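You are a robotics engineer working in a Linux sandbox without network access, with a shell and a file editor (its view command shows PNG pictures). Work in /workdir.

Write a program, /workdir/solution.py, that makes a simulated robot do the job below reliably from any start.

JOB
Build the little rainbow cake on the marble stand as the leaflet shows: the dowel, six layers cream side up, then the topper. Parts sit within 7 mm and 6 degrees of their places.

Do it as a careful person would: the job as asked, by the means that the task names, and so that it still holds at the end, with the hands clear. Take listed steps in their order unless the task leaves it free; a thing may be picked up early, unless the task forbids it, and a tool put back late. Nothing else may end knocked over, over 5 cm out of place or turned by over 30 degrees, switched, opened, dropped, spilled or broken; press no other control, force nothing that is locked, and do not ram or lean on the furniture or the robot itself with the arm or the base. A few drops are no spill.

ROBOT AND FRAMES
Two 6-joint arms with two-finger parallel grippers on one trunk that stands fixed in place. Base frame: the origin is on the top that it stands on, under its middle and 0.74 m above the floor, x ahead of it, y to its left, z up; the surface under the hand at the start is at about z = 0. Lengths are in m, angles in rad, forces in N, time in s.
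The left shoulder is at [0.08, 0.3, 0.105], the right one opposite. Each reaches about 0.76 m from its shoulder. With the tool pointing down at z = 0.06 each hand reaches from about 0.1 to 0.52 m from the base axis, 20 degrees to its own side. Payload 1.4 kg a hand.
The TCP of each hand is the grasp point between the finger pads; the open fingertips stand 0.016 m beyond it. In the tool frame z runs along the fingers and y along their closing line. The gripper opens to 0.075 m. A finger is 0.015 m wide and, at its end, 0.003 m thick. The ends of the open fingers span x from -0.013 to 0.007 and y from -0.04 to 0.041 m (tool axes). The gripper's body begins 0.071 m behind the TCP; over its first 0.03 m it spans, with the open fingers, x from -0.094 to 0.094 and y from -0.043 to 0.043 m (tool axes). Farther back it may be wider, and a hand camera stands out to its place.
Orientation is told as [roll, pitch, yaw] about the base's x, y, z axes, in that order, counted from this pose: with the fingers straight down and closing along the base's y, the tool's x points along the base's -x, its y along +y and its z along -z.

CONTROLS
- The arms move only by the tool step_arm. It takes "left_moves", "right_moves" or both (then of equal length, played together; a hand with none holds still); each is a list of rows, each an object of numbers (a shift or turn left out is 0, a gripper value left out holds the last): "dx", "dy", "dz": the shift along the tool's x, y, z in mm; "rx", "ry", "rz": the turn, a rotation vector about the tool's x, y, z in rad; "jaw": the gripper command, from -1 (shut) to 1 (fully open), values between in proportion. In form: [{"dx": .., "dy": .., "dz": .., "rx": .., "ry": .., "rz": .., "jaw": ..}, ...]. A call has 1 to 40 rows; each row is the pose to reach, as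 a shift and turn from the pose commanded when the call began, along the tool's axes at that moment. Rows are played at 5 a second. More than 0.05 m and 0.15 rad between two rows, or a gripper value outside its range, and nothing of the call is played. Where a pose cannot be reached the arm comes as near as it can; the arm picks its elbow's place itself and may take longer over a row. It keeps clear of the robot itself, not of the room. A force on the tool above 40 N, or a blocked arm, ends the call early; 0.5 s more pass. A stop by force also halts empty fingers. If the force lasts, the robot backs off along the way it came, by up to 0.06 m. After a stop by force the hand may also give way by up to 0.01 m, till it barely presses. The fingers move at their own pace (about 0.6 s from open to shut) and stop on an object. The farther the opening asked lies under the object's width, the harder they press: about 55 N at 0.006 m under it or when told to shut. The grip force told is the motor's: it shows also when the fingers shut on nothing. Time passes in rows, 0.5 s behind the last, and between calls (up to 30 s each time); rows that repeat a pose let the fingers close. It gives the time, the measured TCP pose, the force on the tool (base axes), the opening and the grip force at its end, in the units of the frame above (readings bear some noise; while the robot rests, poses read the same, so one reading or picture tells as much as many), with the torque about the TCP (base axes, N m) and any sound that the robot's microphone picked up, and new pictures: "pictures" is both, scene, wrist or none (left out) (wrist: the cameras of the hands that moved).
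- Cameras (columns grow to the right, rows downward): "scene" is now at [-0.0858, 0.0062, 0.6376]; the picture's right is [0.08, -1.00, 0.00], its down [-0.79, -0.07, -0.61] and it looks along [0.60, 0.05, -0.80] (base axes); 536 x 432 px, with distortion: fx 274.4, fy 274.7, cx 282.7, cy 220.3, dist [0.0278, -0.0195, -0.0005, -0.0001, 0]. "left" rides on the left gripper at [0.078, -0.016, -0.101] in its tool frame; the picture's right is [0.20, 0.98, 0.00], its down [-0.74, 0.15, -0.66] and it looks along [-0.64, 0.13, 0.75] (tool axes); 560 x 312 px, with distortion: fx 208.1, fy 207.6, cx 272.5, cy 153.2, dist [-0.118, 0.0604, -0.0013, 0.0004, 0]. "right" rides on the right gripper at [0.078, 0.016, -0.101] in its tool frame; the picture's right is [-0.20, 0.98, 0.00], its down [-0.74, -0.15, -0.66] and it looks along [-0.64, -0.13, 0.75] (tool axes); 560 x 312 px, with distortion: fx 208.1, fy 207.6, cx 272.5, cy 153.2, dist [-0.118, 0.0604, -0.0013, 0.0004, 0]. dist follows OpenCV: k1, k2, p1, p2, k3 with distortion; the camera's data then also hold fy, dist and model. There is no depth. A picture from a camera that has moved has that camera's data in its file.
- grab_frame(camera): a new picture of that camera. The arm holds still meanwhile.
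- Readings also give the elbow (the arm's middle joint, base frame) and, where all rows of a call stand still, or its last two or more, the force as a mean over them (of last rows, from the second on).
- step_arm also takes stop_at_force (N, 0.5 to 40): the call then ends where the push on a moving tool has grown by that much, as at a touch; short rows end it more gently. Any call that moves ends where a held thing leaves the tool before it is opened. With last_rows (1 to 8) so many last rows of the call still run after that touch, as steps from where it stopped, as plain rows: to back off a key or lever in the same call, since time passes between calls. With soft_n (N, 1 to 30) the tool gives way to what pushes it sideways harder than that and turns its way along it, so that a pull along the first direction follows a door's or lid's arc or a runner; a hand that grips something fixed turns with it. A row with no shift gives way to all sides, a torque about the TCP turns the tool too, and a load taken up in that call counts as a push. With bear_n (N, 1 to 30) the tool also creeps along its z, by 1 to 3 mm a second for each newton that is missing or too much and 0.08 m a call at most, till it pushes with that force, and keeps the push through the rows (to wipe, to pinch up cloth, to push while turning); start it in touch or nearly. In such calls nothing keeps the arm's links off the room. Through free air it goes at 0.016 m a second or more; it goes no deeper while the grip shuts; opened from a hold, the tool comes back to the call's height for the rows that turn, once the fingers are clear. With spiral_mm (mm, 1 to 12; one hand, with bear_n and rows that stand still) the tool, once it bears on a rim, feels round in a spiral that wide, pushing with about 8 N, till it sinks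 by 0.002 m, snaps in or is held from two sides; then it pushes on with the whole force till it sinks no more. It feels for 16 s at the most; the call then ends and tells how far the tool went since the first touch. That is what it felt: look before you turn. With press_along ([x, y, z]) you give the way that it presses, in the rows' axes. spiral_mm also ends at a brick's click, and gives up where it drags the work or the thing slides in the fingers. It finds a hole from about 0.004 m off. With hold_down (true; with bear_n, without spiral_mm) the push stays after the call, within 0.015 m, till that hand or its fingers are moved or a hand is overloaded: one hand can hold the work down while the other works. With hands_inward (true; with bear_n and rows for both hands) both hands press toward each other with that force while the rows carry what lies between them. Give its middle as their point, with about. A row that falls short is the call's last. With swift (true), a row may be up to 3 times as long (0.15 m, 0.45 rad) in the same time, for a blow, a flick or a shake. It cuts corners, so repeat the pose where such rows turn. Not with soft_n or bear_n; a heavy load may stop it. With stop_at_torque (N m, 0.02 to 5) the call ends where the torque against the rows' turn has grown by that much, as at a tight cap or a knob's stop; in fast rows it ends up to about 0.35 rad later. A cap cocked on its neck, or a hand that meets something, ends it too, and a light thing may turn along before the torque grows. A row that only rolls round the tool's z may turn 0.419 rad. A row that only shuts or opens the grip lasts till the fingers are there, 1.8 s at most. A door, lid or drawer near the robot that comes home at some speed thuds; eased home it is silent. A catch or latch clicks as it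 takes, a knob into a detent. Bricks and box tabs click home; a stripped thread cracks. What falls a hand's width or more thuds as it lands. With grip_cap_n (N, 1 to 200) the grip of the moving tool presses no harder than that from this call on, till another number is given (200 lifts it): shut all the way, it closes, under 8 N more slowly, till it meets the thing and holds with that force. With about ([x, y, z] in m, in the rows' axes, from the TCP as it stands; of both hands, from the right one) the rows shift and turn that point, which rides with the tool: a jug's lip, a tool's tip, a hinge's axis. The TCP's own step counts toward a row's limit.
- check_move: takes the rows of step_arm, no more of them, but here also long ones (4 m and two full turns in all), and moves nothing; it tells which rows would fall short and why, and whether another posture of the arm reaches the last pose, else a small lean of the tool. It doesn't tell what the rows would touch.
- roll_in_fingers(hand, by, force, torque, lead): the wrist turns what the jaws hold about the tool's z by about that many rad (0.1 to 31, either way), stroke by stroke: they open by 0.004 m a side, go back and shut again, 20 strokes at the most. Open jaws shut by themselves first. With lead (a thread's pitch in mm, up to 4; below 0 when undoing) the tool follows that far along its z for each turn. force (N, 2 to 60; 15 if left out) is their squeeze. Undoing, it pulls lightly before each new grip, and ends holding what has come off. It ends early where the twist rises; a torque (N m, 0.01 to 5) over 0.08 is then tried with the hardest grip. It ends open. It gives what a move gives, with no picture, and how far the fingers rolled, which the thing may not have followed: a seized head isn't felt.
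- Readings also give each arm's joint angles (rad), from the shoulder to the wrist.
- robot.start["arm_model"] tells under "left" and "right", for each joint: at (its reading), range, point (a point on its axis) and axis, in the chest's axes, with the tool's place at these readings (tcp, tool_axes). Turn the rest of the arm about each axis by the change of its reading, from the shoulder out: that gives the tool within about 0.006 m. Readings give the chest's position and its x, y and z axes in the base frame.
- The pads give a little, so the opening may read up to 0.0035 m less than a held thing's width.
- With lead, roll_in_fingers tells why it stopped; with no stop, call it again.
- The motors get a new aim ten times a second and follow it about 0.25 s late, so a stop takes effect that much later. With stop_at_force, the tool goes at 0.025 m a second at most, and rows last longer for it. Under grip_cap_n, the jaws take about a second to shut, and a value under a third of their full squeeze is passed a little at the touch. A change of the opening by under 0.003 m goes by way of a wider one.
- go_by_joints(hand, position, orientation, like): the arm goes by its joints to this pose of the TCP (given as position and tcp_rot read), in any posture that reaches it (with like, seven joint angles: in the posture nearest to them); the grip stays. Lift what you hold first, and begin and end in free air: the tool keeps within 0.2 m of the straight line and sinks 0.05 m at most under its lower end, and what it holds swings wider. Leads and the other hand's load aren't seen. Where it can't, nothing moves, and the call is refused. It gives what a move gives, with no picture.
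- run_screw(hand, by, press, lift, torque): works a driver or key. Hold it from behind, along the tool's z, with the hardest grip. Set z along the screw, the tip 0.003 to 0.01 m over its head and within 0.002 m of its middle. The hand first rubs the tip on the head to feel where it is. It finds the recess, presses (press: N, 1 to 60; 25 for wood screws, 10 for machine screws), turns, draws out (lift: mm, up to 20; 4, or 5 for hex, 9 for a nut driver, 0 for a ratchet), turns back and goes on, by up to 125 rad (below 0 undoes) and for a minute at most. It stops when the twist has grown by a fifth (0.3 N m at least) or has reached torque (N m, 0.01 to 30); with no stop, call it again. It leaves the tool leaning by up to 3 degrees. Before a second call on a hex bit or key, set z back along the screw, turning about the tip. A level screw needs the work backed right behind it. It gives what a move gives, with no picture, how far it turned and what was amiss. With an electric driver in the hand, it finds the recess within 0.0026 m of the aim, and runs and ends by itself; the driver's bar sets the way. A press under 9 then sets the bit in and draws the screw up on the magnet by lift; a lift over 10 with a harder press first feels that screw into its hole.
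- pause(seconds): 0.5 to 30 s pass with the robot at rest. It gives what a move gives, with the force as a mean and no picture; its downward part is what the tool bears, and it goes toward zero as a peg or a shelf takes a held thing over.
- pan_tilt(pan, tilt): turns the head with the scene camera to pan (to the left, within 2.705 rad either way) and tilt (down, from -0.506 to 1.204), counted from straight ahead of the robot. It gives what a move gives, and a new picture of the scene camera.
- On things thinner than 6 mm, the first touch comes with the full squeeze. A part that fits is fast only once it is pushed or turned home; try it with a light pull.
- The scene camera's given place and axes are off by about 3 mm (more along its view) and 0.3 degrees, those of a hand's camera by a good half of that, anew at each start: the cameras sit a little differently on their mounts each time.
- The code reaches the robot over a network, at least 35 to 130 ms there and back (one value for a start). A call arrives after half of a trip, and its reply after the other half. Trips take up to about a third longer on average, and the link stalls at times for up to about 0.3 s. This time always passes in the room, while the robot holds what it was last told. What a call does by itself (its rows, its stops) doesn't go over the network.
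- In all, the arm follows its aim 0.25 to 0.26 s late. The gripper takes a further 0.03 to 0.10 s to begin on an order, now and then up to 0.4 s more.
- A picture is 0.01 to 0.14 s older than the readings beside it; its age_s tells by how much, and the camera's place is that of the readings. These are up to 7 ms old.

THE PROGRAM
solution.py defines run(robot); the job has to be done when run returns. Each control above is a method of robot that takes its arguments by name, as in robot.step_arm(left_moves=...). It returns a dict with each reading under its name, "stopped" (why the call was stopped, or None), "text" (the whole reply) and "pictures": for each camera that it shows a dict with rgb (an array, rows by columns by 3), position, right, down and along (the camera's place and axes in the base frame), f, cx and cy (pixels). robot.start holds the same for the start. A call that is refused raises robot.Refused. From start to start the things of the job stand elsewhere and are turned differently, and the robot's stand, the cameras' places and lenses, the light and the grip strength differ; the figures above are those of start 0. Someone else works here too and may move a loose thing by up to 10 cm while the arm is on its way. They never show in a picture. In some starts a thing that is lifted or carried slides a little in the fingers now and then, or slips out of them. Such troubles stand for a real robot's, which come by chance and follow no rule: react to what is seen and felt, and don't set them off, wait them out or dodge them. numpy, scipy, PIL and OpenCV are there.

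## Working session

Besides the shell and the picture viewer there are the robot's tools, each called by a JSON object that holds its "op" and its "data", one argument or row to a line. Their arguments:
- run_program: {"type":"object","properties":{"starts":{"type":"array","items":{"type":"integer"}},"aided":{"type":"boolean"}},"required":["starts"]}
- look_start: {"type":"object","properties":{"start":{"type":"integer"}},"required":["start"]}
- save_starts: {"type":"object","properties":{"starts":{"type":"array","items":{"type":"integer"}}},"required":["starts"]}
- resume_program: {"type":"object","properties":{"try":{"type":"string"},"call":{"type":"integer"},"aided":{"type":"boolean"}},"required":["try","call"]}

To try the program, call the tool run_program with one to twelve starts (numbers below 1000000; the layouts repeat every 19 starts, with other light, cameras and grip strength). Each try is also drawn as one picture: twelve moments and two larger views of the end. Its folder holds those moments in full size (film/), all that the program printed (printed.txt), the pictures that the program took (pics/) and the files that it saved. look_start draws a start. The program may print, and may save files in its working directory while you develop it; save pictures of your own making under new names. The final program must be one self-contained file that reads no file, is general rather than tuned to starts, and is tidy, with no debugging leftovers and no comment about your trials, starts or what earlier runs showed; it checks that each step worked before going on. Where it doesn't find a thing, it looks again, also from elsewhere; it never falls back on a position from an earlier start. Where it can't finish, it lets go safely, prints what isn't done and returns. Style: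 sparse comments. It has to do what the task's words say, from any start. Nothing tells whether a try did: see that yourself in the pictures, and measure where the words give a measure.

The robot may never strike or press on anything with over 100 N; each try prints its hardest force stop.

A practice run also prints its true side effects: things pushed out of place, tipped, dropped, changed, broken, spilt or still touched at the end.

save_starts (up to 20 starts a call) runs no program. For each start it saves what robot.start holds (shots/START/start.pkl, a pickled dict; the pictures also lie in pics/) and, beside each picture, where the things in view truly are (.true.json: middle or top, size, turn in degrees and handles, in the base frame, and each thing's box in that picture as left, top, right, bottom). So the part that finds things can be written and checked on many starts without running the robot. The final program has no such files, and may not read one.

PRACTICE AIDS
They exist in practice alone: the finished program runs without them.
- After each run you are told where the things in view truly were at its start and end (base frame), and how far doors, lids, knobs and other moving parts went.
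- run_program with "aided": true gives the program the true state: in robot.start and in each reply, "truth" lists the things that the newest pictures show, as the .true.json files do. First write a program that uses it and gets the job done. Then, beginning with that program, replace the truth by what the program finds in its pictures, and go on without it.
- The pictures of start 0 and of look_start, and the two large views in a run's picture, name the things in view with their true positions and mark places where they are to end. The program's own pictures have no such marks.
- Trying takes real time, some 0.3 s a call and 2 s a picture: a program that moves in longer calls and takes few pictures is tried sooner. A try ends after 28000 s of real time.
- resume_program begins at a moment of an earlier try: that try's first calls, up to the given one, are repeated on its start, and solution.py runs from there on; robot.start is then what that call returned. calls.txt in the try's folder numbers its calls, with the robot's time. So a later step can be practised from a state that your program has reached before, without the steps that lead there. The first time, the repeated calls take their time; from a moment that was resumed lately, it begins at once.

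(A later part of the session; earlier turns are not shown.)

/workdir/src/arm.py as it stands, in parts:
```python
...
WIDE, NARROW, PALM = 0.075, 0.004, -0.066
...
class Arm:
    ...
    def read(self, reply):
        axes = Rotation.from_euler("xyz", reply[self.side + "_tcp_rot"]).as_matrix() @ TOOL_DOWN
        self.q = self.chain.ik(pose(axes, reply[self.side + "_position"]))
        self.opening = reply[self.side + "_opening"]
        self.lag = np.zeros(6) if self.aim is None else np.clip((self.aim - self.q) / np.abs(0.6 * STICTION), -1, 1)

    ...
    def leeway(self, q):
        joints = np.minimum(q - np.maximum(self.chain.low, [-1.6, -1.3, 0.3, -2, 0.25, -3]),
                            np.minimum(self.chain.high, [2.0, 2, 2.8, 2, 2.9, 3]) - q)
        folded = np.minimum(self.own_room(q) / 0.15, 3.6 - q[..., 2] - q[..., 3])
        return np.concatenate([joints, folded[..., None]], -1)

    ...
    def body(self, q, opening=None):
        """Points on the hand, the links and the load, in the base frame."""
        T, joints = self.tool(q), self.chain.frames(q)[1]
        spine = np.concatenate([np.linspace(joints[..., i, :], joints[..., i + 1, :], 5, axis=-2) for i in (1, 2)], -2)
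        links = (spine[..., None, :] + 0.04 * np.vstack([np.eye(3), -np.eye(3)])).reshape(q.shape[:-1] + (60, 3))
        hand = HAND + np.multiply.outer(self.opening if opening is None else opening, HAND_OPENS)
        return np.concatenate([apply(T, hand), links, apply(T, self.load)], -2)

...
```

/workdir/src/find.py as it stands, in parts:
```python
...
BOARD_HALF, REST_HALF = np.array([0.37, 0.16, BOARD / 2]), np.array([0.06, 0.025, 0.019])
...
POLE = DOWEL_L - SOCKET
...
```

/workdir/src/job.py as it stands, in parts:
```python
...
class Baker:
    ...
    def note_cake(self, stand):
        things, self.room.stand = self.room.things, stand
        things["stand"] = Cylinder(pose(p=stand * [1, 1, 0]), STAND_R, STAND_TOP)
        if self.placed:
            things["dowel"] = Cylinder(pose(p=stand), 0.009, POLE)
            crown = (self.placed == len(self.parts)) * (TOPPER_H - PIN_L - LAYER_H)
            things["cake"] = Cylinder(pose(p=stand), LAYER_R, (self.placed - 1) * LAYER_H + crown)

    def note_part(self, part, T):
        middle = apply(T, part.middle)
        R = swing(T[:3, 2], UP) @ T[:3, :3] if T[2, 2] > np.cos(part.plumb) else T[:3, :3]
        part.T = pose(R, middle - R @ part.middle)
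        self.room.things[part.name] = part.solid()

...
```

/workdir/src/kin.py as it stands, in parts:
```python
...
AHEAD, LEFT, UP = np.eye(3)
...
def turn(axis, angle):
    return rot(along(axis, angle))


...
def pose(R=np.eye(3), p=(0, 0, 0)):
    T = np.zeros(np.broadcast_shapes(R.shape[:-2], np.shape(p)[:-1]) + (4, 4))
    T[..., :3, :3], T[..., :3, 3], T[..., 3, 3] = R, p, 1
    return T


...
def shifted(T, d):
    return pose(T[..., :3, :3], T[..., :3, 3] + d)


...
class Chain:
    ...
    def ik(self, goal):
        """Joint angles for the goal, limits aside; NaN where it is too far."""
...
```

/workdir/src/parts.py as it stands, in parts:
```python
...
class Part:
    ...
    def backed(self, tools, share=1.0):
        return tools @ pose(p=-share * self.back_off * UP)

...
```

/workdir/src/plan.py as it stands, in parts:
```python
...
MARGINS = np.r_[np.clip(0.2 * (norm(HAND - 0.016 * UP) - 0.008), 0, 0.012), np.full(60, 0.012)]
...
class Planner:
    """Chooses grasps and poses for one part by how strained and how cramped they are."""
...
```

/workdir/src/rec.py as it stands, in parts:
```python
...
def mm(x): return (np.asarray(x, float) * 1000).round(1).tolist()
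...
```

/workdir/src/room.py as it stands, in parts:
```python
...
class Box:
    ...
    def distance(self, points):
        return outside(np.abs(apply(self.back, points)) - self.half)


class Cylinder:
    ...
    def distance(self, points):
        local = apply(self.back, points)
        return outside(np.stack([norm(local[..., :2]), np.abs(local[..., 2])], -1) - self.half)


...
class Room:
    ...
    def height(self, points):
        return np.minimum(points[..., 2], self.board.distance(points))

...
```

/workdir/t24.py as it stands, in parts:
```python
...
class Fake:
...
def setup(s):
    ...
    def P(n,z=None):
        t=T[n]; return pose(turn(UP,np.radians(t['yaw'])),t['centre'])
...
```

```bash
cd /workdir && cat t24.py t47.py t51.py t52.py dev.py src/rec.py
```

```text
from dev import *
import dev
tops=pickle.load(open('top_scene.pkl','rb'))
class Fake:
    def __init__(s,d): s.start=d
def setup(s):
    d,T=shot(s); b=Baker(Fake(d)); th=b.room.things
    def P(n,z=None):
        t=T[n]; return pose(turn(UP,np.radians(t['yaw'])),t['centre'])
    st=np.array(T['marble cake stand']['centre'])*[1,1,0]+STAND_TOP*UP
    b.placed=7; b.note_cake(st); b.room.board=Box(P('grey backdrop board'),BOARD_HALF)
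    if 'dowel rest' in T: th['rest']=Box(P('dowel rest'),np.array(T['dowel rest']['size'])/2)
    for n in ('pink','brown'):
        if n+' sponge layer' in T: th[n]=Cylinder(pose(p=np.array(T[n+' sponge layer']['centre'])-.008*UP),LAYER_R,LAYER_H)
    c=np.array(T['rainbow cake leaflet']['centre']); sl=np.arctan(LEAFLET_SLOPE)
    th['leaflet']=Box(pose(rot([0,sl,0]),c),np.array([.004,.21,.148]))
    return b,T,st+POLE*UP
if __name__=='__main__':
  for s in range(19):
    b,T,mouth=setup(s); p=b.parts[-1]; tt=T['rainbow topper']
    if tt['tilt']==0 and s>2: continue
    lo=0.008*(tt['foot_top_z'][0]>-.0135)
    for k,T0 in enumerate([tops[s]] if s not in (0,11) else [pose(R,np.array(tt['centre'])-R@(.0305*UP)) for R in tipped(circle(6),np.radians(tt['tilt']),np.pi/2)]):
        p.T=shifted(T0,(lo-apply(T0,p.shape.hull)[:,2].min())*UP)
        t=time.time(); P=Planner(b.room,p,mouth); t1=time.time(); o=P.choose()
        print(s,tt['tilt'],'to',round(np.degrees(np.arctan2(p.T[1,2],p.T[0,2]))),round(o.cost,1),o.arm and (o.arm.side,mm(p.widths[o.index]),round(np.degrees(p.lean[o.index])),mm(o.T[:3,3]),o.T[:3,2].round(2)),round(t1-t,1),round(time.time()-t1,1))
from t24 import *
for s in range(int(sys.argv[1]),19,2):
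    b,T,mouth=setup(s); out=[]
    for p in b.parts[1:7]:
        t=T.get(p.name+' sponge layer')
        if t: b.note_part(p,pose(p=np.array(t['centre'])-.008*UP))
    for p in b.parts[1:7]:
        if p.T is None: out.append('?'); continue
        b.placed=p.number; b.note_cake(mouth-POLE*UP); t=time.time()
        o=Planner(b.room,p,mouth).choose(); out.append(f"{o.arm and o.arm.side[0]}{o.cost:.1f}/{o.arm and p.lean[o.index]:.2f}{'' if np.allclose(o.T,p.T,atol=.01) else ' LAY'}"); b.room.things.pop(p.name)
    print(s,out,round(time.time()-t,1),flush=True)
from t24 import *
out=pickle.load(open('runs/026_start33/self.pkl','rb')); b,T,mouth=setup(14)
import re
for name,S in (('good',[o for o in out if 'every row' in o[5]]),('bad',[o for o in out if 'meet' in o[5]])):
    d=np.sort([ (np.min([s.distance(o[2]) for s in b.room.other_foot[b.arms[o[0]=='right']]],0)-MARGINS).min() for o in S]); print(name,mm(d[[0,5,20,-20,-10,-5,-2,-1]]))
p=b.parts[1]; b.placed=1; b.note_cake(mouth-POLE*UP); b.room.things.pop('brown')
for y in (-.15,-.19,-.23,-.27,-.31,-.36):
    o=[]
    for x in (.11,.13,.15,.18,.21):
        b.note_part(p,pose(p=[x,y,0])); c=Planner(b.room,p,mouth).choose(); o.append(f"{c.arm and c.arm.side[0]}{c.cost:.1f}")
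    print(y,o)
from t24 import *
for s,name,n in ((14,'yellow',4),(9,'blue',2)):
    b,T,mouth=setup(s); p=b.parts[n]; arm=b.arms[0]
    b.placed=n; b.note_cake(mouth-POLE*UP); c=np.array(T[name+' sponge layer']['centre']); R=turn(LEFT,-.17)
    b.note_part(p,pose(R,c-R@p.middle)); P=Planner(b.room,p,mouth)
    tools=p.T@p.grasps; c=P.reach_costs(arm,tools); i=np.flatnonzero(np.isfinite(c)); body=arm.body(P.stations(arm,tools[i]),WIDE)
    rows=[]
    for k,j in enumerate(i):
        B=body[:,k]; g=[(x.distance(B)-MARGINS).min() for x in b.room.other_foot[arm]]; o=min(((x.distance(B)-MARGINS).min(),nm) for nm,x in b.room.things.items() if nm!=name)
        rows.append((min(g),f"head {np.degrees(p.heading[j]):.0f} lean {np.degrees(p.lean[j]):.0f} reach {c[j]:.1f} onward {P.onward[arm][j]:.1f} guard {mm(g)} {o[1]} {mm(o[0])} height {mm((b.room.height(B)-MARGINS).min())}"))
    for r in sorted(rows)[::-1][:12]: print(r[1])
    print()
import os; os.environ["OMP_NUM_THREADS"]=os.environ["OPENBLAS_NUM_THREADS"]="1"; import cv2; cv2.setNumThreads(1)
import pickle,glob,json,sys,time,os
from mont import mont
for f in ['kin','cam']+[x for x in ['render','find','topper','arm','room','parts','plan','job'] if os.path.exists(f'src/{x}.py')]: exec(compile(open(f'src/{f}.py').read(),f'src/{f}.py','exec'))
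np.set_printoptions(precision=4,suppress=True,linewidth=200)
def crop(v,p,r=0.05,size=300,img=None):
    uv=v.project(np.array(p)); k=r*v.f[0]/np.linalg.norm(v.T[:3,3]-p); s=size/(2*k)
    M=np.array([[-s,0,size/2+s*uv[0]],[0,-s,size/2+s*uv[1]]]) if v.w==560 else np.array([[s,0,size/2-s*uv[0]],[0,s,size/2-s*uv[1]]])
    return cv2.warpAffine(np.clip(v.rgb if img is None else img,0,255).astype(np.uint8),M,(size,size),flags=cv2.INTER_CUBIC)
def shot(s):
    d=pickle.load(open(f'shots/{s}/start.pkl','rb')); T={}
    for c in ['scene','left','right']:
        for t in json.load(open(f'shots/{s}/pics/000_{c}.true.json'))['things']: T[t['name']]=t
    return d,T
def mm(x): return (np.asarray(x)*1000).round().astype(int).tolist()
def load(run):
    out=[]
    with open(glob.glob(f'runs/{run}*/rec.pkl')[0] if not os.path.exists(f'runs/{run}') else f'runs/{run}/rec.pkl','rb') as f:
        while True:
            try: n,k,r=pickle.load(f)
            except EOFError: return out
            for p in (r.get('pictures') or {}).values(): p['rgb']=cv2.imdecode(p['rgb'],1)
            out.append((n,k,r))
class Replay:
    """Feeds recorded replies back, in order."""
    class Refused(Exception): pass
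    class End(BaseException): pass
    def __init__(s,run,upto=10**9):
        s.R=load(run); s.start=s.R[0][2]; s.n=0; s.truth={t['name']:t for t in s.start.get('truth') or []}; s.upto=upto; s.t=0
        globals()['_REC']=s
    def __getattr__(s,name):
        def call(**k):
            if s.n+1>=len(s.R) or s.n>=s.upto or s.R[s.n+1][0]!=name: raise s.End(f'{s.n} {name}')
            s.n+=1; r=s.R[s.n][2]; s.t=r.get('t',s.t)
            for t in r.get('truth') or []: s.truth[t['name']]=t
            if 'refused' in r: raise s.Refused(r['refused'])
            return r
        return call
def log(*a): print('[%d]'%_REC.n,*a)
def truth(part):
    t = _REC.truth.get({'dowel': 'cake dowel', 'topper': 'rainbow topper'}.get(part.name, part.name + ' sponge layer'))
    return ('TRUE', [round(x * 1000) for x in t['centre']], t.get('tilt'), t.get('yaw')) if t else ''
def mm(x): return (np.asarray(x, float) * 1000).round(1).tolist()
def outline(v,shape,T,r=0.07,size=380,at=None,col=(255,0,0)):
    p=apply(T,shape.hull).mean(0) if at is None else at
    im=crop(v,p,r,size); uv=v.project(p); s=size/(2*r*v.f[0]/np.linalg.norm(v.T[:3,3]-p))*(-1 if v.w==560 else 1)
    g=np.stack(np.meshgrid(np.arange(size),np.arange(size)),-1); C=inv(T)@v.T
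    d,n,k=shape.cast(C[:3,3],v.rays((g-size/2)/s+uv).reshape(-1,3)@C[:3,:3].T)
    m=(k>=0).reshape(size,size).astype(np.uint8); e=(m-cv2.erode(m,np.ones((3,3))))>0
    e&=((g.sum(-1)//4)%2==0); im[e]=col
    return im
class _REC: n=0; truth={}
COL=np.array([[235,235,235],[190,190,190],[120,80,40],[120,40,160],[30,70,200],[30,150,50],[230,210,20],[240,130,20],[210,30,30]],np.uint8)
def drawing(v,shape,T,r=0.05,size=200):
    p=apply(T,shape.middle)
    im=crop(v,p,r,size); uv=v.project(p); s=size/(2*r*v.f[0]/np.linalg.norm(v.T[:3,3]-p))*(-1 if v.w==560 else 1)
    g=np.stack(np.meshgrid(np.arange(size),np.arange(size)),-1); C=inv(T)@v.T
    d,n,k=shape.cast(C[:3,3],v.rays((g-size/2)/s+uv).reshape(-1,3)@C[:3,:3].T); k=k.reshape(size,size)
    b=im.copy(); b[k>=0]=COL[k[k>=0]]
    return np.hstack([im,b])
def checkpoint(b): pass
def trouble_hook(b): pass
def state(run,k=-1):
    import types
    m=sys.modules['sol']=types.ModuleType('sol'); m.__dict__.update(globals())
    f=sorted(glob.glob(f'runs/{run}*/state_*.pkl') or glob.glob(f'old_states/{run}*/state_*.pkl'),key=lambda f:float(f.split('state_')[1][:-4]))[k]
    return pickle.load(open(f,'rb'))[0]
def views_of(run,k=0,st=None):
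    b=state(st or run,k); R=load(run); out={}
    for n,(name,kw,r) in enumerate(R):
        if 'left_position' in r:
            for a in b.arms: a.aim=None; a.read(r)
        if name=='grab_frame':
            a=b.arms[kw['camera']=='right']; out[n]=a.view(r['pictures'][a.side])
    return b,out
def scenes(runs=None):
    """(label, picture, truth by name) of all overlook pictures in runs."""
    import os
    cache=pickle.load(open('scenes.pkl','rb')) if os.path.exists('scenes.pkl') else {}
    for d in sorted(glob.glob('runs/*/rec.pkl')):
        run=d.split('/')[1]
        if run in cache: continue
        T={}; cache[run]=[]
        try: R=load(run)
        except Exception: continue
        for n,(name,k,r) in enumerate(R):
            for t in r.get('truth') or []: T[t['name']]=t
            if name=='pan_tilt': cache[run].append((f'{run}:{n}',r['pictures']['scene'],dict(T)))
        pickle.dump(cache,open('scenes.pkl','wb'))
    return [x for run,v in cache.items() for x in v if runs is None or any(r in run for r in runs)]


import pickle, traceback, time as _time
np.set_printoptions(precision=4, suppress=True, linewidth=200)
def mm(x): return (np.asarray(x, float) * 1000).round(1).tolist()
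_LOG = open('log.txt', 'w')
_REC = None
def log(*a):
    print('[%d %.0fs]' % (_REC.n, _REC.t), *a, file=_LOG, flush=True)
class Recorder:
    def __init__(s, robot):
        global _REC
        s.robot, s.start, s.Refused, s.n, s.t = robot, robot.start, robot.Refused, 0, robot.start['t']
        s.f = open('rec.pkl', 'wb'); s.truth = {}; s.dump('start', {}, robot.start); _REC = s
    def dump(s, name, k, r):
        r = dict(r)
        for t in r.get('truth') or []: s.truth[t['name']] = t
        if r.get('pictures'):
            r['pictures'] = {c: {**p, 'rgb': cv2.imencode('.png', np.asarray(p['rgb']))[1]} for c, p in r['pictures'].items()}
        pickle.dump((name, k, r), s.f); s.f.flush()
    def __getattr__(s, name):
        def call(**k):
            s.n += 1
            try: r = getattr(s.robot, name)(**k)
            except s.Refused as e:
                s.dump(name, k, {'refused': str(e)}); log('REFUSED', name, e); raise
            s.t = r.get('t', s.t); s.dump(name, k, r)
            odd = [l for l in r['text'].split('\n') if not l.startswith(('t:', 'left_', 'right_', 'chest', 'head', 'truth', 'pictures')) and 'joints allow' not in l and l != 'taken' and not l.startswith('stops so far')]
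            if odd or r.get('stopped'): log('NOTE', name, r.get('stopped'), str(odd)[:400])
            return r
        return call
_run = run
def run(robot):
    t0 = _time.time()
    try:
        if robot.start['t'] > 1: resumed(Recorder(robot)).build()
        else: _run(Recorder(robot))
    except Exception: log(traceback.format_exc()); print(traceback.format_exc()[-600:])
    log('real', round(_time.time() - t0), 'cpu', round(_time.process_time()))
def truth(part):
    t = _REC.truth.get({'dowel': 'cake dowel', 'topper': 'rainbow topper'}.get(part.name, part.name + ' sponge layer'))
    return ('TRUE', [round(x * 1000) for x in t['centre']], t.get('tilt'), t.get('yaw')) if t else ''

import sys, types, glob
def _register():
    m = sys.modules['sol'] = types.ModuleType('sol')
    for k, v in list(globals().items()):
        if isinstance(v, type) and v.__module__ in (Recorder.__module__, 'sol') and v is not Recorder: v.__module__ = 'sol'; setattr(m, k, v)
def checkpoint(b):
    _register(); robot = b.rig.robot; b.rig.robot = b.views = None
    pickle.dump((b, _REC.truth), open('state_%.1f.pkl' % _REC.t, 'wb')); b.rig.robot = robot
    log('CHECKPOINT')
def resumed(robot):
    _register()
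    f = min(glob.glob('/workdir/runs/*/state_*.pkl'), key=lambda f: abs(float(f.split('state_')[1][:-4]) - robot.start['t']))
    log('resume', f); b, _REC.truth = pickle.load(open(f, 'rb')); b.rig.robot = robot
    return b

_TROUBLES = [0]; _MAXT = 5
def trouble_hook(b):
    _TROUBLES[0] += 1; checkpoint(b)
    if _TROUBLES[0] >= _MAXT: raise RuntimeError('too many troubles')
```

```bash
cd /workdir && cp -r src src_bak4 && cat t53.py t50.py | head -80; cat src/exp_self.py; ls runs | tail -30; python3 - <<'E'
from dev import *
a=cv2.imread('shots/14/pics/000_scene.png'); b=cv2.imread('shots/9/pics/000_scene.png')
cv2.imwrite('v/a.png',cv2.resize(np.hstack([a,b]),None,fx=1.4,fy=1.4))
E
```

```text
from t24 import *
import re
out,out2=pickle.load(open('runs/027_start33/self.pkl','rb')); b,T,mouth=setup(14); arm=b.arms[1]
print([(round(np.degrees(h)),round(np.degrees(l)),''.join('x.'[k] for k in ok)) for h,l,ok in out2])
D=[o for o in out if 'every' in o[2] or ('meet' in o[2] and re.search(r'6 \(row',o[2]))]
q=np.array([o[1] for o in D]); bad=np.array(['meet' in o[2] for o in D]); own=arm.own_room(q); s=q[:,2]+q[:,3]
print(len(out),len(D),bad.sum())
for lo in np.arange(-.03,.08,.01):
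    print(round(lo,2),[f"{bad[i].sum()}/{i.sum()}" for l2 in np.arange(3.1,4,.1) for i in [(own>=lo)&(own<lo+.01)&(s>=l2)&(s<l2+.1)]])
from dev import *
out=pickle.load(open('runs/026_start33/self.pkl','rb'))
import re,collections
good=[o for o in out if 'every row' in o[5]]
for kind in ("robot's body","other arm"):
  B=[o for o in out if kind in o[5] and re.search(r'6 \(row',o[5])]; print(kind,len(B)); res=[]
  if 'body' in kind:
    for hx,hy,hz in grid((.036,.05),(.08,.1,.12),(.005,.02,.04,.06)).T:
      f=lambda o:Box(pose(p=o[4]*[1,1,0]),np.array([hx,hy,hz])).distance(o[2]).min()
      db,dg=np.sort([f(o) for o in B]),np.array([f(o) for o in good]); res.append(((dg<db[-1]).sum(),(hx,hy,hz),mm(db[-4:]),mm(np.sort(dg)[:3])))
  else:
    for H,R,k in grid((.1,.13,.15,.2),(0,.03,.05),(0,.5,1,1.5)).T:
      f=lambda o:Cylinder(pose(p=(o[3][0]+k*(o[3][1]-o[3][0]))*[1,1,0]+.07*UP),R,H-.07).distance(o[2]).min()
      db,dg=np.sort([f(o) for o in B]),np.array([f(o) for o in good]); res.append(((dg<db[-1]).sum(),(H,R,k),mm(db[-4:]),mm(np.sort(dg)[:3])))
    f=lambda o:norm(np.linspace(o[3][1],o[3][2],20)[:,None]-o[2]).min()
    db,dg=np.sort([f(o) for o in B]),np.array([f(o) for o in good]); print('link',(dg<db[-1]).sum(),mm(db[-8:]),mm(np.sort(dg)[:3]))
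  for r in sorted(res)[:4]: print(str(r).replace('np.float64',''))

def _build(self):
    self.park()
    self.room.board = Box(pose(p=[0.3, 0, -0.1]), BOARD_HALF)
    rng = np.random.default_rng(0); out = []; n = 6000
    def check(arm, one):
        step = inv(arm.chain.fk(arm.aim)) @ arm.chain.fk(np.linspace(arm.aim, one, 7)[1:])
        rows = [dict(zip(("dx", "dy", "dz", "rx", "ry", "rz"), r)) for r in np.c_[step[:, :3, 3] * 1000, rotvec(step[:, :3, :3])].tolist()]
        return _REC.robot.check_move(**{arm.side + '_moves': rows})['text']
    arm = self.arms[1]
    p = np.r_[arm.chain.foot[:2], 0] + along(turn(UP, rng.uniform(-0.3, 1.3, n))[..., 0], rng.uniform(0.09, 0.18, n)) + along(UP, rng.uniform(0.015, 0.06, n))
    q = arm.chain.ik(pose(tool_axes(arm.chain.bearing(p) + rng.uniform(-1.9, 1.9, n), rng.uniform(-0.9, 0.6, n)), p))
    q = q[((q > arm.chain.low + .05) & (q < arm.chain.high - .05)).all(-1)]
    q = q[(self.room.height(arm.body(q, WIDE)).min(-1) > 0) & (arm.own_room(q) > -.03) & (q[:, 2] + q[:, 3] < 4)]
    for one in q[:500]: out.append((arm.side, one, check(arm, one)))
    arm = self.arms[0]; part = self.parts[4]; R = turn(LEFT, -.17); T = pose(R, np.array([.149, -.231, .013]) - R @ part.middle); out2 = []
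    q = arm.solve(T @ part.grasps)
    for i in np.flatnonzero(reached(q) & (part.lean > 0.3) & (part.lean < .9)):
        out2.append((part.heading[i], part.lean[i], ['every' in check(arm, q[i] + k * STICTION) for k in (0, 1.25, -1.25)]))
    pickle.dump((out, out2), open('self.pkl', 'wb'))
Baker.build = _build
018_start19
018_start24
019_start19
019_start24
020_start21
020_start23
020_start30
020_start35
021_start20
021_start22
021_start25
021_start38
022_start38
023_start20
023_start22
023_start38
023_start43
024_start38
025_start26
025_start27
025_start28
025_start29
025_start31
025_start32
025_start33
025_start34
025_start36
025_start37
026_start33
027_start33
```

View /workdir/v/a.png

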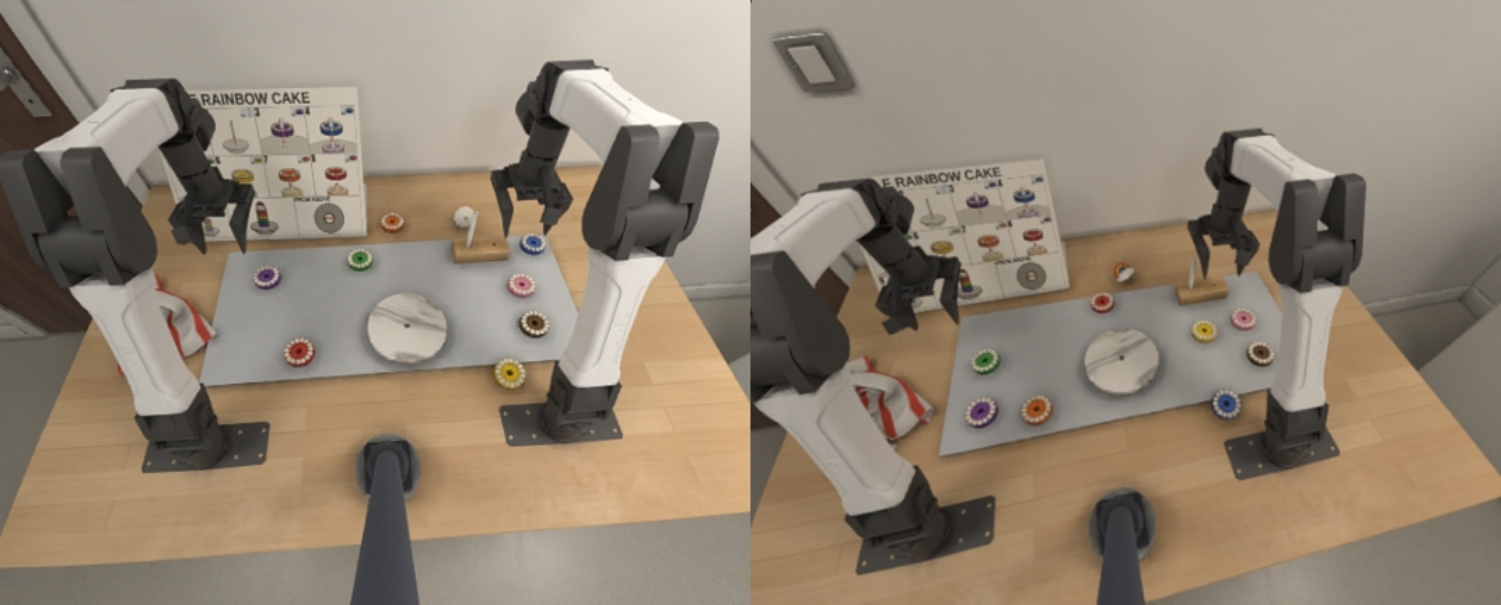

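```bash
cd /workdir && python3 t53.py | tail -13; cat src/kin.py | sed -n 90,160p
```

```text
[(210, 27, 'xxx'), (210, 33, 'xx.'), (210, 39, '.x.'), (210, 45, '...'), (210, 51, '...'), (225, 21, 'xxx'), (225, 27, 'xx.'), (225, 33, 'xx.'), (225, 39, '.x.'), (225, 45, '...'), (225, 51, '...'), (240, 21, 'xxx'), (240, 27, 'xxx'), (240, 33, 'xxx'), (240, 39, 'xx.'), (240, 45, 'xx.'), (240, 51, '.x.'), (255, 21, 'xxx'), (255, 27, 'xxx'), (255, 33, 'xxx'), (255, 39, 'xxx'), (255, 45, 'xxx'), (255, 51, 'xx.'), (270, 21, 'xxx'), (270, 27, 'xxx'), (270, 33, 'xxx'), (270, 39, 'xxx'), (270, 45, 'xxx'), (270, 51, 'xxx'), (285, 21, 'xxx'), (285, 27, 'xxx'), (285, 33, 'xxx'), (285, 39, 'xxx'), (285, 45, 'xxx'), (285, 51, 'xxx'), (300, 21, 'xxx'), (300, 27, 'xxx'), (300, 33, 'xxx'), (300, 39, 'xxx'), (300, 45, 'xxx'), (300, 51, 'xxx'), (315, 21, 'xxx'), (315, 27, 'xxx'), (315, 33, 'xxx'), (315, 39, 'xxx'), (315, 45, 'xxx'), (315, 51, 'xxx'), (330, 21, 'xxx'), (330, 27, 'xxx'), (330, 33, 'xxx'), (330, 39, 'xxx'), (330, 45, 'xxx'), (330, 51, 'xxx'), (345, 27, 'xxx'), (345, 33, 'xxx'), (345, 39, 'xxx'), (345, 45, 'xxx'), (345, 51, 'xxx')]
500 498 187
-0.03 ['0/0', '0/0', '0/0', '3/3', '9/11', '4/4', '3/3', '1/1', '0/0']
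-0.02 ['0/0', '0/0', '2/2', '4/8', '6/13', '6/8', '5/5', '0/0', '0/0']
-0.01 ['0/0', '0/0', '0/6', '1/13', '6/15', '3/7', '7/7', '1/1', '0/0']
0.0 ['0/0', '0/0', '0/4', '0/11', '5/15', '2/3', '5/5', '0/0', '0/0']
0.01 ['0/0', '0/5', '0/10', '1/16', '1/14', '3/6', '5/5', '2/2', '1/1']
0.02 ['0/0', '0/1', '0/12', '0/14', '1/10', '3/5', '6/6', '1/1', '0/0']
0.03 ['0/0', '0/2', '0/8', '0/11', '3/11', '8/9', '3/3', '6/6', '2/2']
0.04 ['0/0', '0/0', '0/4', '0/6', '1/9', '5/8', '9/9', '6/6', '1/1']
0.05 ['0/0', '0/1', '0/4', '1/10', '2/6', '3/6', '7/7', '5/5', '3/3']
0.06 ['0/0', '0/0', '0/1', '0/5', '1/7', '1/2', '2/2', '2/2', '0/0']
0.07 ['0/0', '0/0', '0/7', '1/5', '0/8', '3/5', '2/3', '4/4', '0/0']


def grid(*values):
    return np.array(list(itertools.product(*values))).T


def tipped(toward, tilt, spin):
    return turn(UP, toward) @ turn(LEFT, tilt) @ turn(UP, spin)


def tool_axes(heading, lean):
    """Fingers down, their tips swung out by lean toward the heading."""
    return turn(UP, heading) @ turn(-LEFT, lean) @ TOOL_DOWN


def reached(q):
    return np.isfinite(q).all(-1)


class Chain:
    """A turning foot, three parallel hinges and two wrist axes that cross."""

    def __init__(self, model, chest):
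        self.at = np.array(model["at"])[MOVING]
        self.low, self.high = np.array(model["range"])[MOVING].T
        self.points = apply(chest, np.array(model["point"])[MOVING])
        self.axes = unit(np.array(model["axis"])[MOVING] @ chest[:3, :3].T)
        self.tool = chest @ pose(rot(rotvec(np.array(model["tool_axes"]).T)), model["tcp"])
        self.foot = self.points[0]
        self.points[4] += self.axes[4] * ((self.points[5] - self.points[4]) @ self.axes[4])

    def frames(self, q):
        turns = turn(self.axes, q - self.at)
        steps = pose(turns, self.points - times(turns, self.points))
        for i in range(1, 6):
            steps[..., i, :, :] = steps[..., i - 1, :, :] @ steps[..., i, :, :]
        R = steps[..., :3, :3]
        return steps[..., 5, :, :] @ self.tool, times(R, self.points) + steps[..., :3, 3], times(R, self.axes)

    def fk(self, q):
        return self.frames(q)[0]

    def jacobian(self, q):
        T, points, axes = self.frames(q)
        return T, np.vstack([np.cross(axes, T[:3, 3] - points).T, axes.T])

    def bearing(self, p):
        return angle_about(UP, AHEAD, p - self.foot)

    def ik(self, goal):
        """Joint angles for the goal, limits aside; NaN where it is too far."""
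        _, shoulder, elbow, wrist, cross, _ = self.points
        spin, hinge, _, _, side, roll = self.axes
        moved = goal @ inv(self.tool)
        heading = angle_about(spin, cross - self.foot, apply(moved, cross) - self.foot)
        moved = pose(turn(spin, -heading), self.foot) @ shifted(moved, -self.foot)
        new_roll = moved[..., :3, :3] @ roll
        new_side = unit(np.cross(hinge, new_roll)) * np.sign(np.cross(hinge, roll) @ side)
        pitch = angle_about(hinge, side, new_side)
        span = apply(moved, cross) - turn(hinge, pitch) @ (cross - wrist) - shoulder
        upper, fore = elbow - shoulder, wrist - elbow
        cosine = (norm(span) ** 2 - upper @ upper - fore @ fore) / (2 * norm(upper) * norm(fore))
        bend = np.arccos(np.where(np.abs(cosine) < 1, cosine, np.nan)) - angle_about(hinge, upper, fore)
        lift = angle_about(hinge, upper + turn(hinge, bend) @ fore, span)
        return self.at + np.stack([heading, lift, bend, pitch - lift - bend,
                                   angle_about(new_side, turn(hinge, pitch) @ roll, new_roll),
                                   angle_about(new_roll, new_side, moved[..., :3, :3] @ side)], -1)
```

```bash
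cd /workdir && python3 - <<'E'
import re
s=open('t24.py').read()
s=s.replace("b.room.board=Box(P('grey backdrop board'),BOARD_HALF)","b.room.board=Box(shifted(P('grey backdrop board'),-.05*UP),BOARD_HALF+.05*UP)")
open('t24.py','w').write(s)
E
cat > t54.py <<'E'
from t24 import *
for s,name,n in ((14,'yellow',4),(9,'blue',2)):
    b,T,mouth=setup(s); p=b.parts[n]; arm=b.arms[1]
    t=T[name+' sponge layer']; print(t['centre'],t['tilt'],arm.chain.foot,arm.chain.low,arm.chain.high)
    b.placed=n; b.note_cake(mouth-POLE*UP); c=np.array(t['centre']); R=turn(LEFT,-np.radians(t['tilt']))
    b.note_part(p,pose(R,c-R@p.middle)); P=Planner(b.room,p,mouth)
    tools=p.T@p.grasps
    st=np.array([tools, p.backed(tools, 0.4), p.backed(tools), shifted(tools, p.lift * UP)])
    q=arm.chain.ik(st); L=arm.leeway(q).min(0); body=arm.body(q,WIDE)[...,:len(MARGINS),:]
    H=(b.room.height(body)-MARGINS).min((0,-1)); D=(b.room.distance(arm,body,(name,))-MARGINS).min((0,-1))
    for j in np.flatnonzero((L[:,:6].min(1)>0)&(L[:,6]>-.2)&(L[:,7]>-.1)&(H>-.004)):
        print(f"head {np.degrees(p.heading[j]):.0f} lean {np.degrees(p.lean[j]):.0f} leeway {L[j,:6].min():.2f}@{L[j,:6].argmin()} own {L[j,6]*150:.0f} fold {3.6-L[j,7]:.2f} H {mm(H[j])} D {mm(D[j])} onward {P.onward[arm][j]:.1f}", q[0,j].round(2))
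E
python3 t54.py | cut -c1-170
```

```text
[0.149, -0.231, 0.013] 10 [ 0.06   -0.2999  0.0641] [-2.5831 -1.5359  0.0349 -1.5359  0.0349 -2.0595] [3.0194 2.0595 3.0543 1.5359 3.1067 2.0595]Traceback (most recent call last):
  File "/workdir/t54.py", line 11, in <module>
    for j in np.flatnonzero((L[:,:6].min(1)>0)&(L[:,6]>-.2)&(L[:,7]>-.1)&(H>-.004)):
                                                             ~^^^^^
IndexError: index 7 is out of bounds for axis 1 with size 7
```

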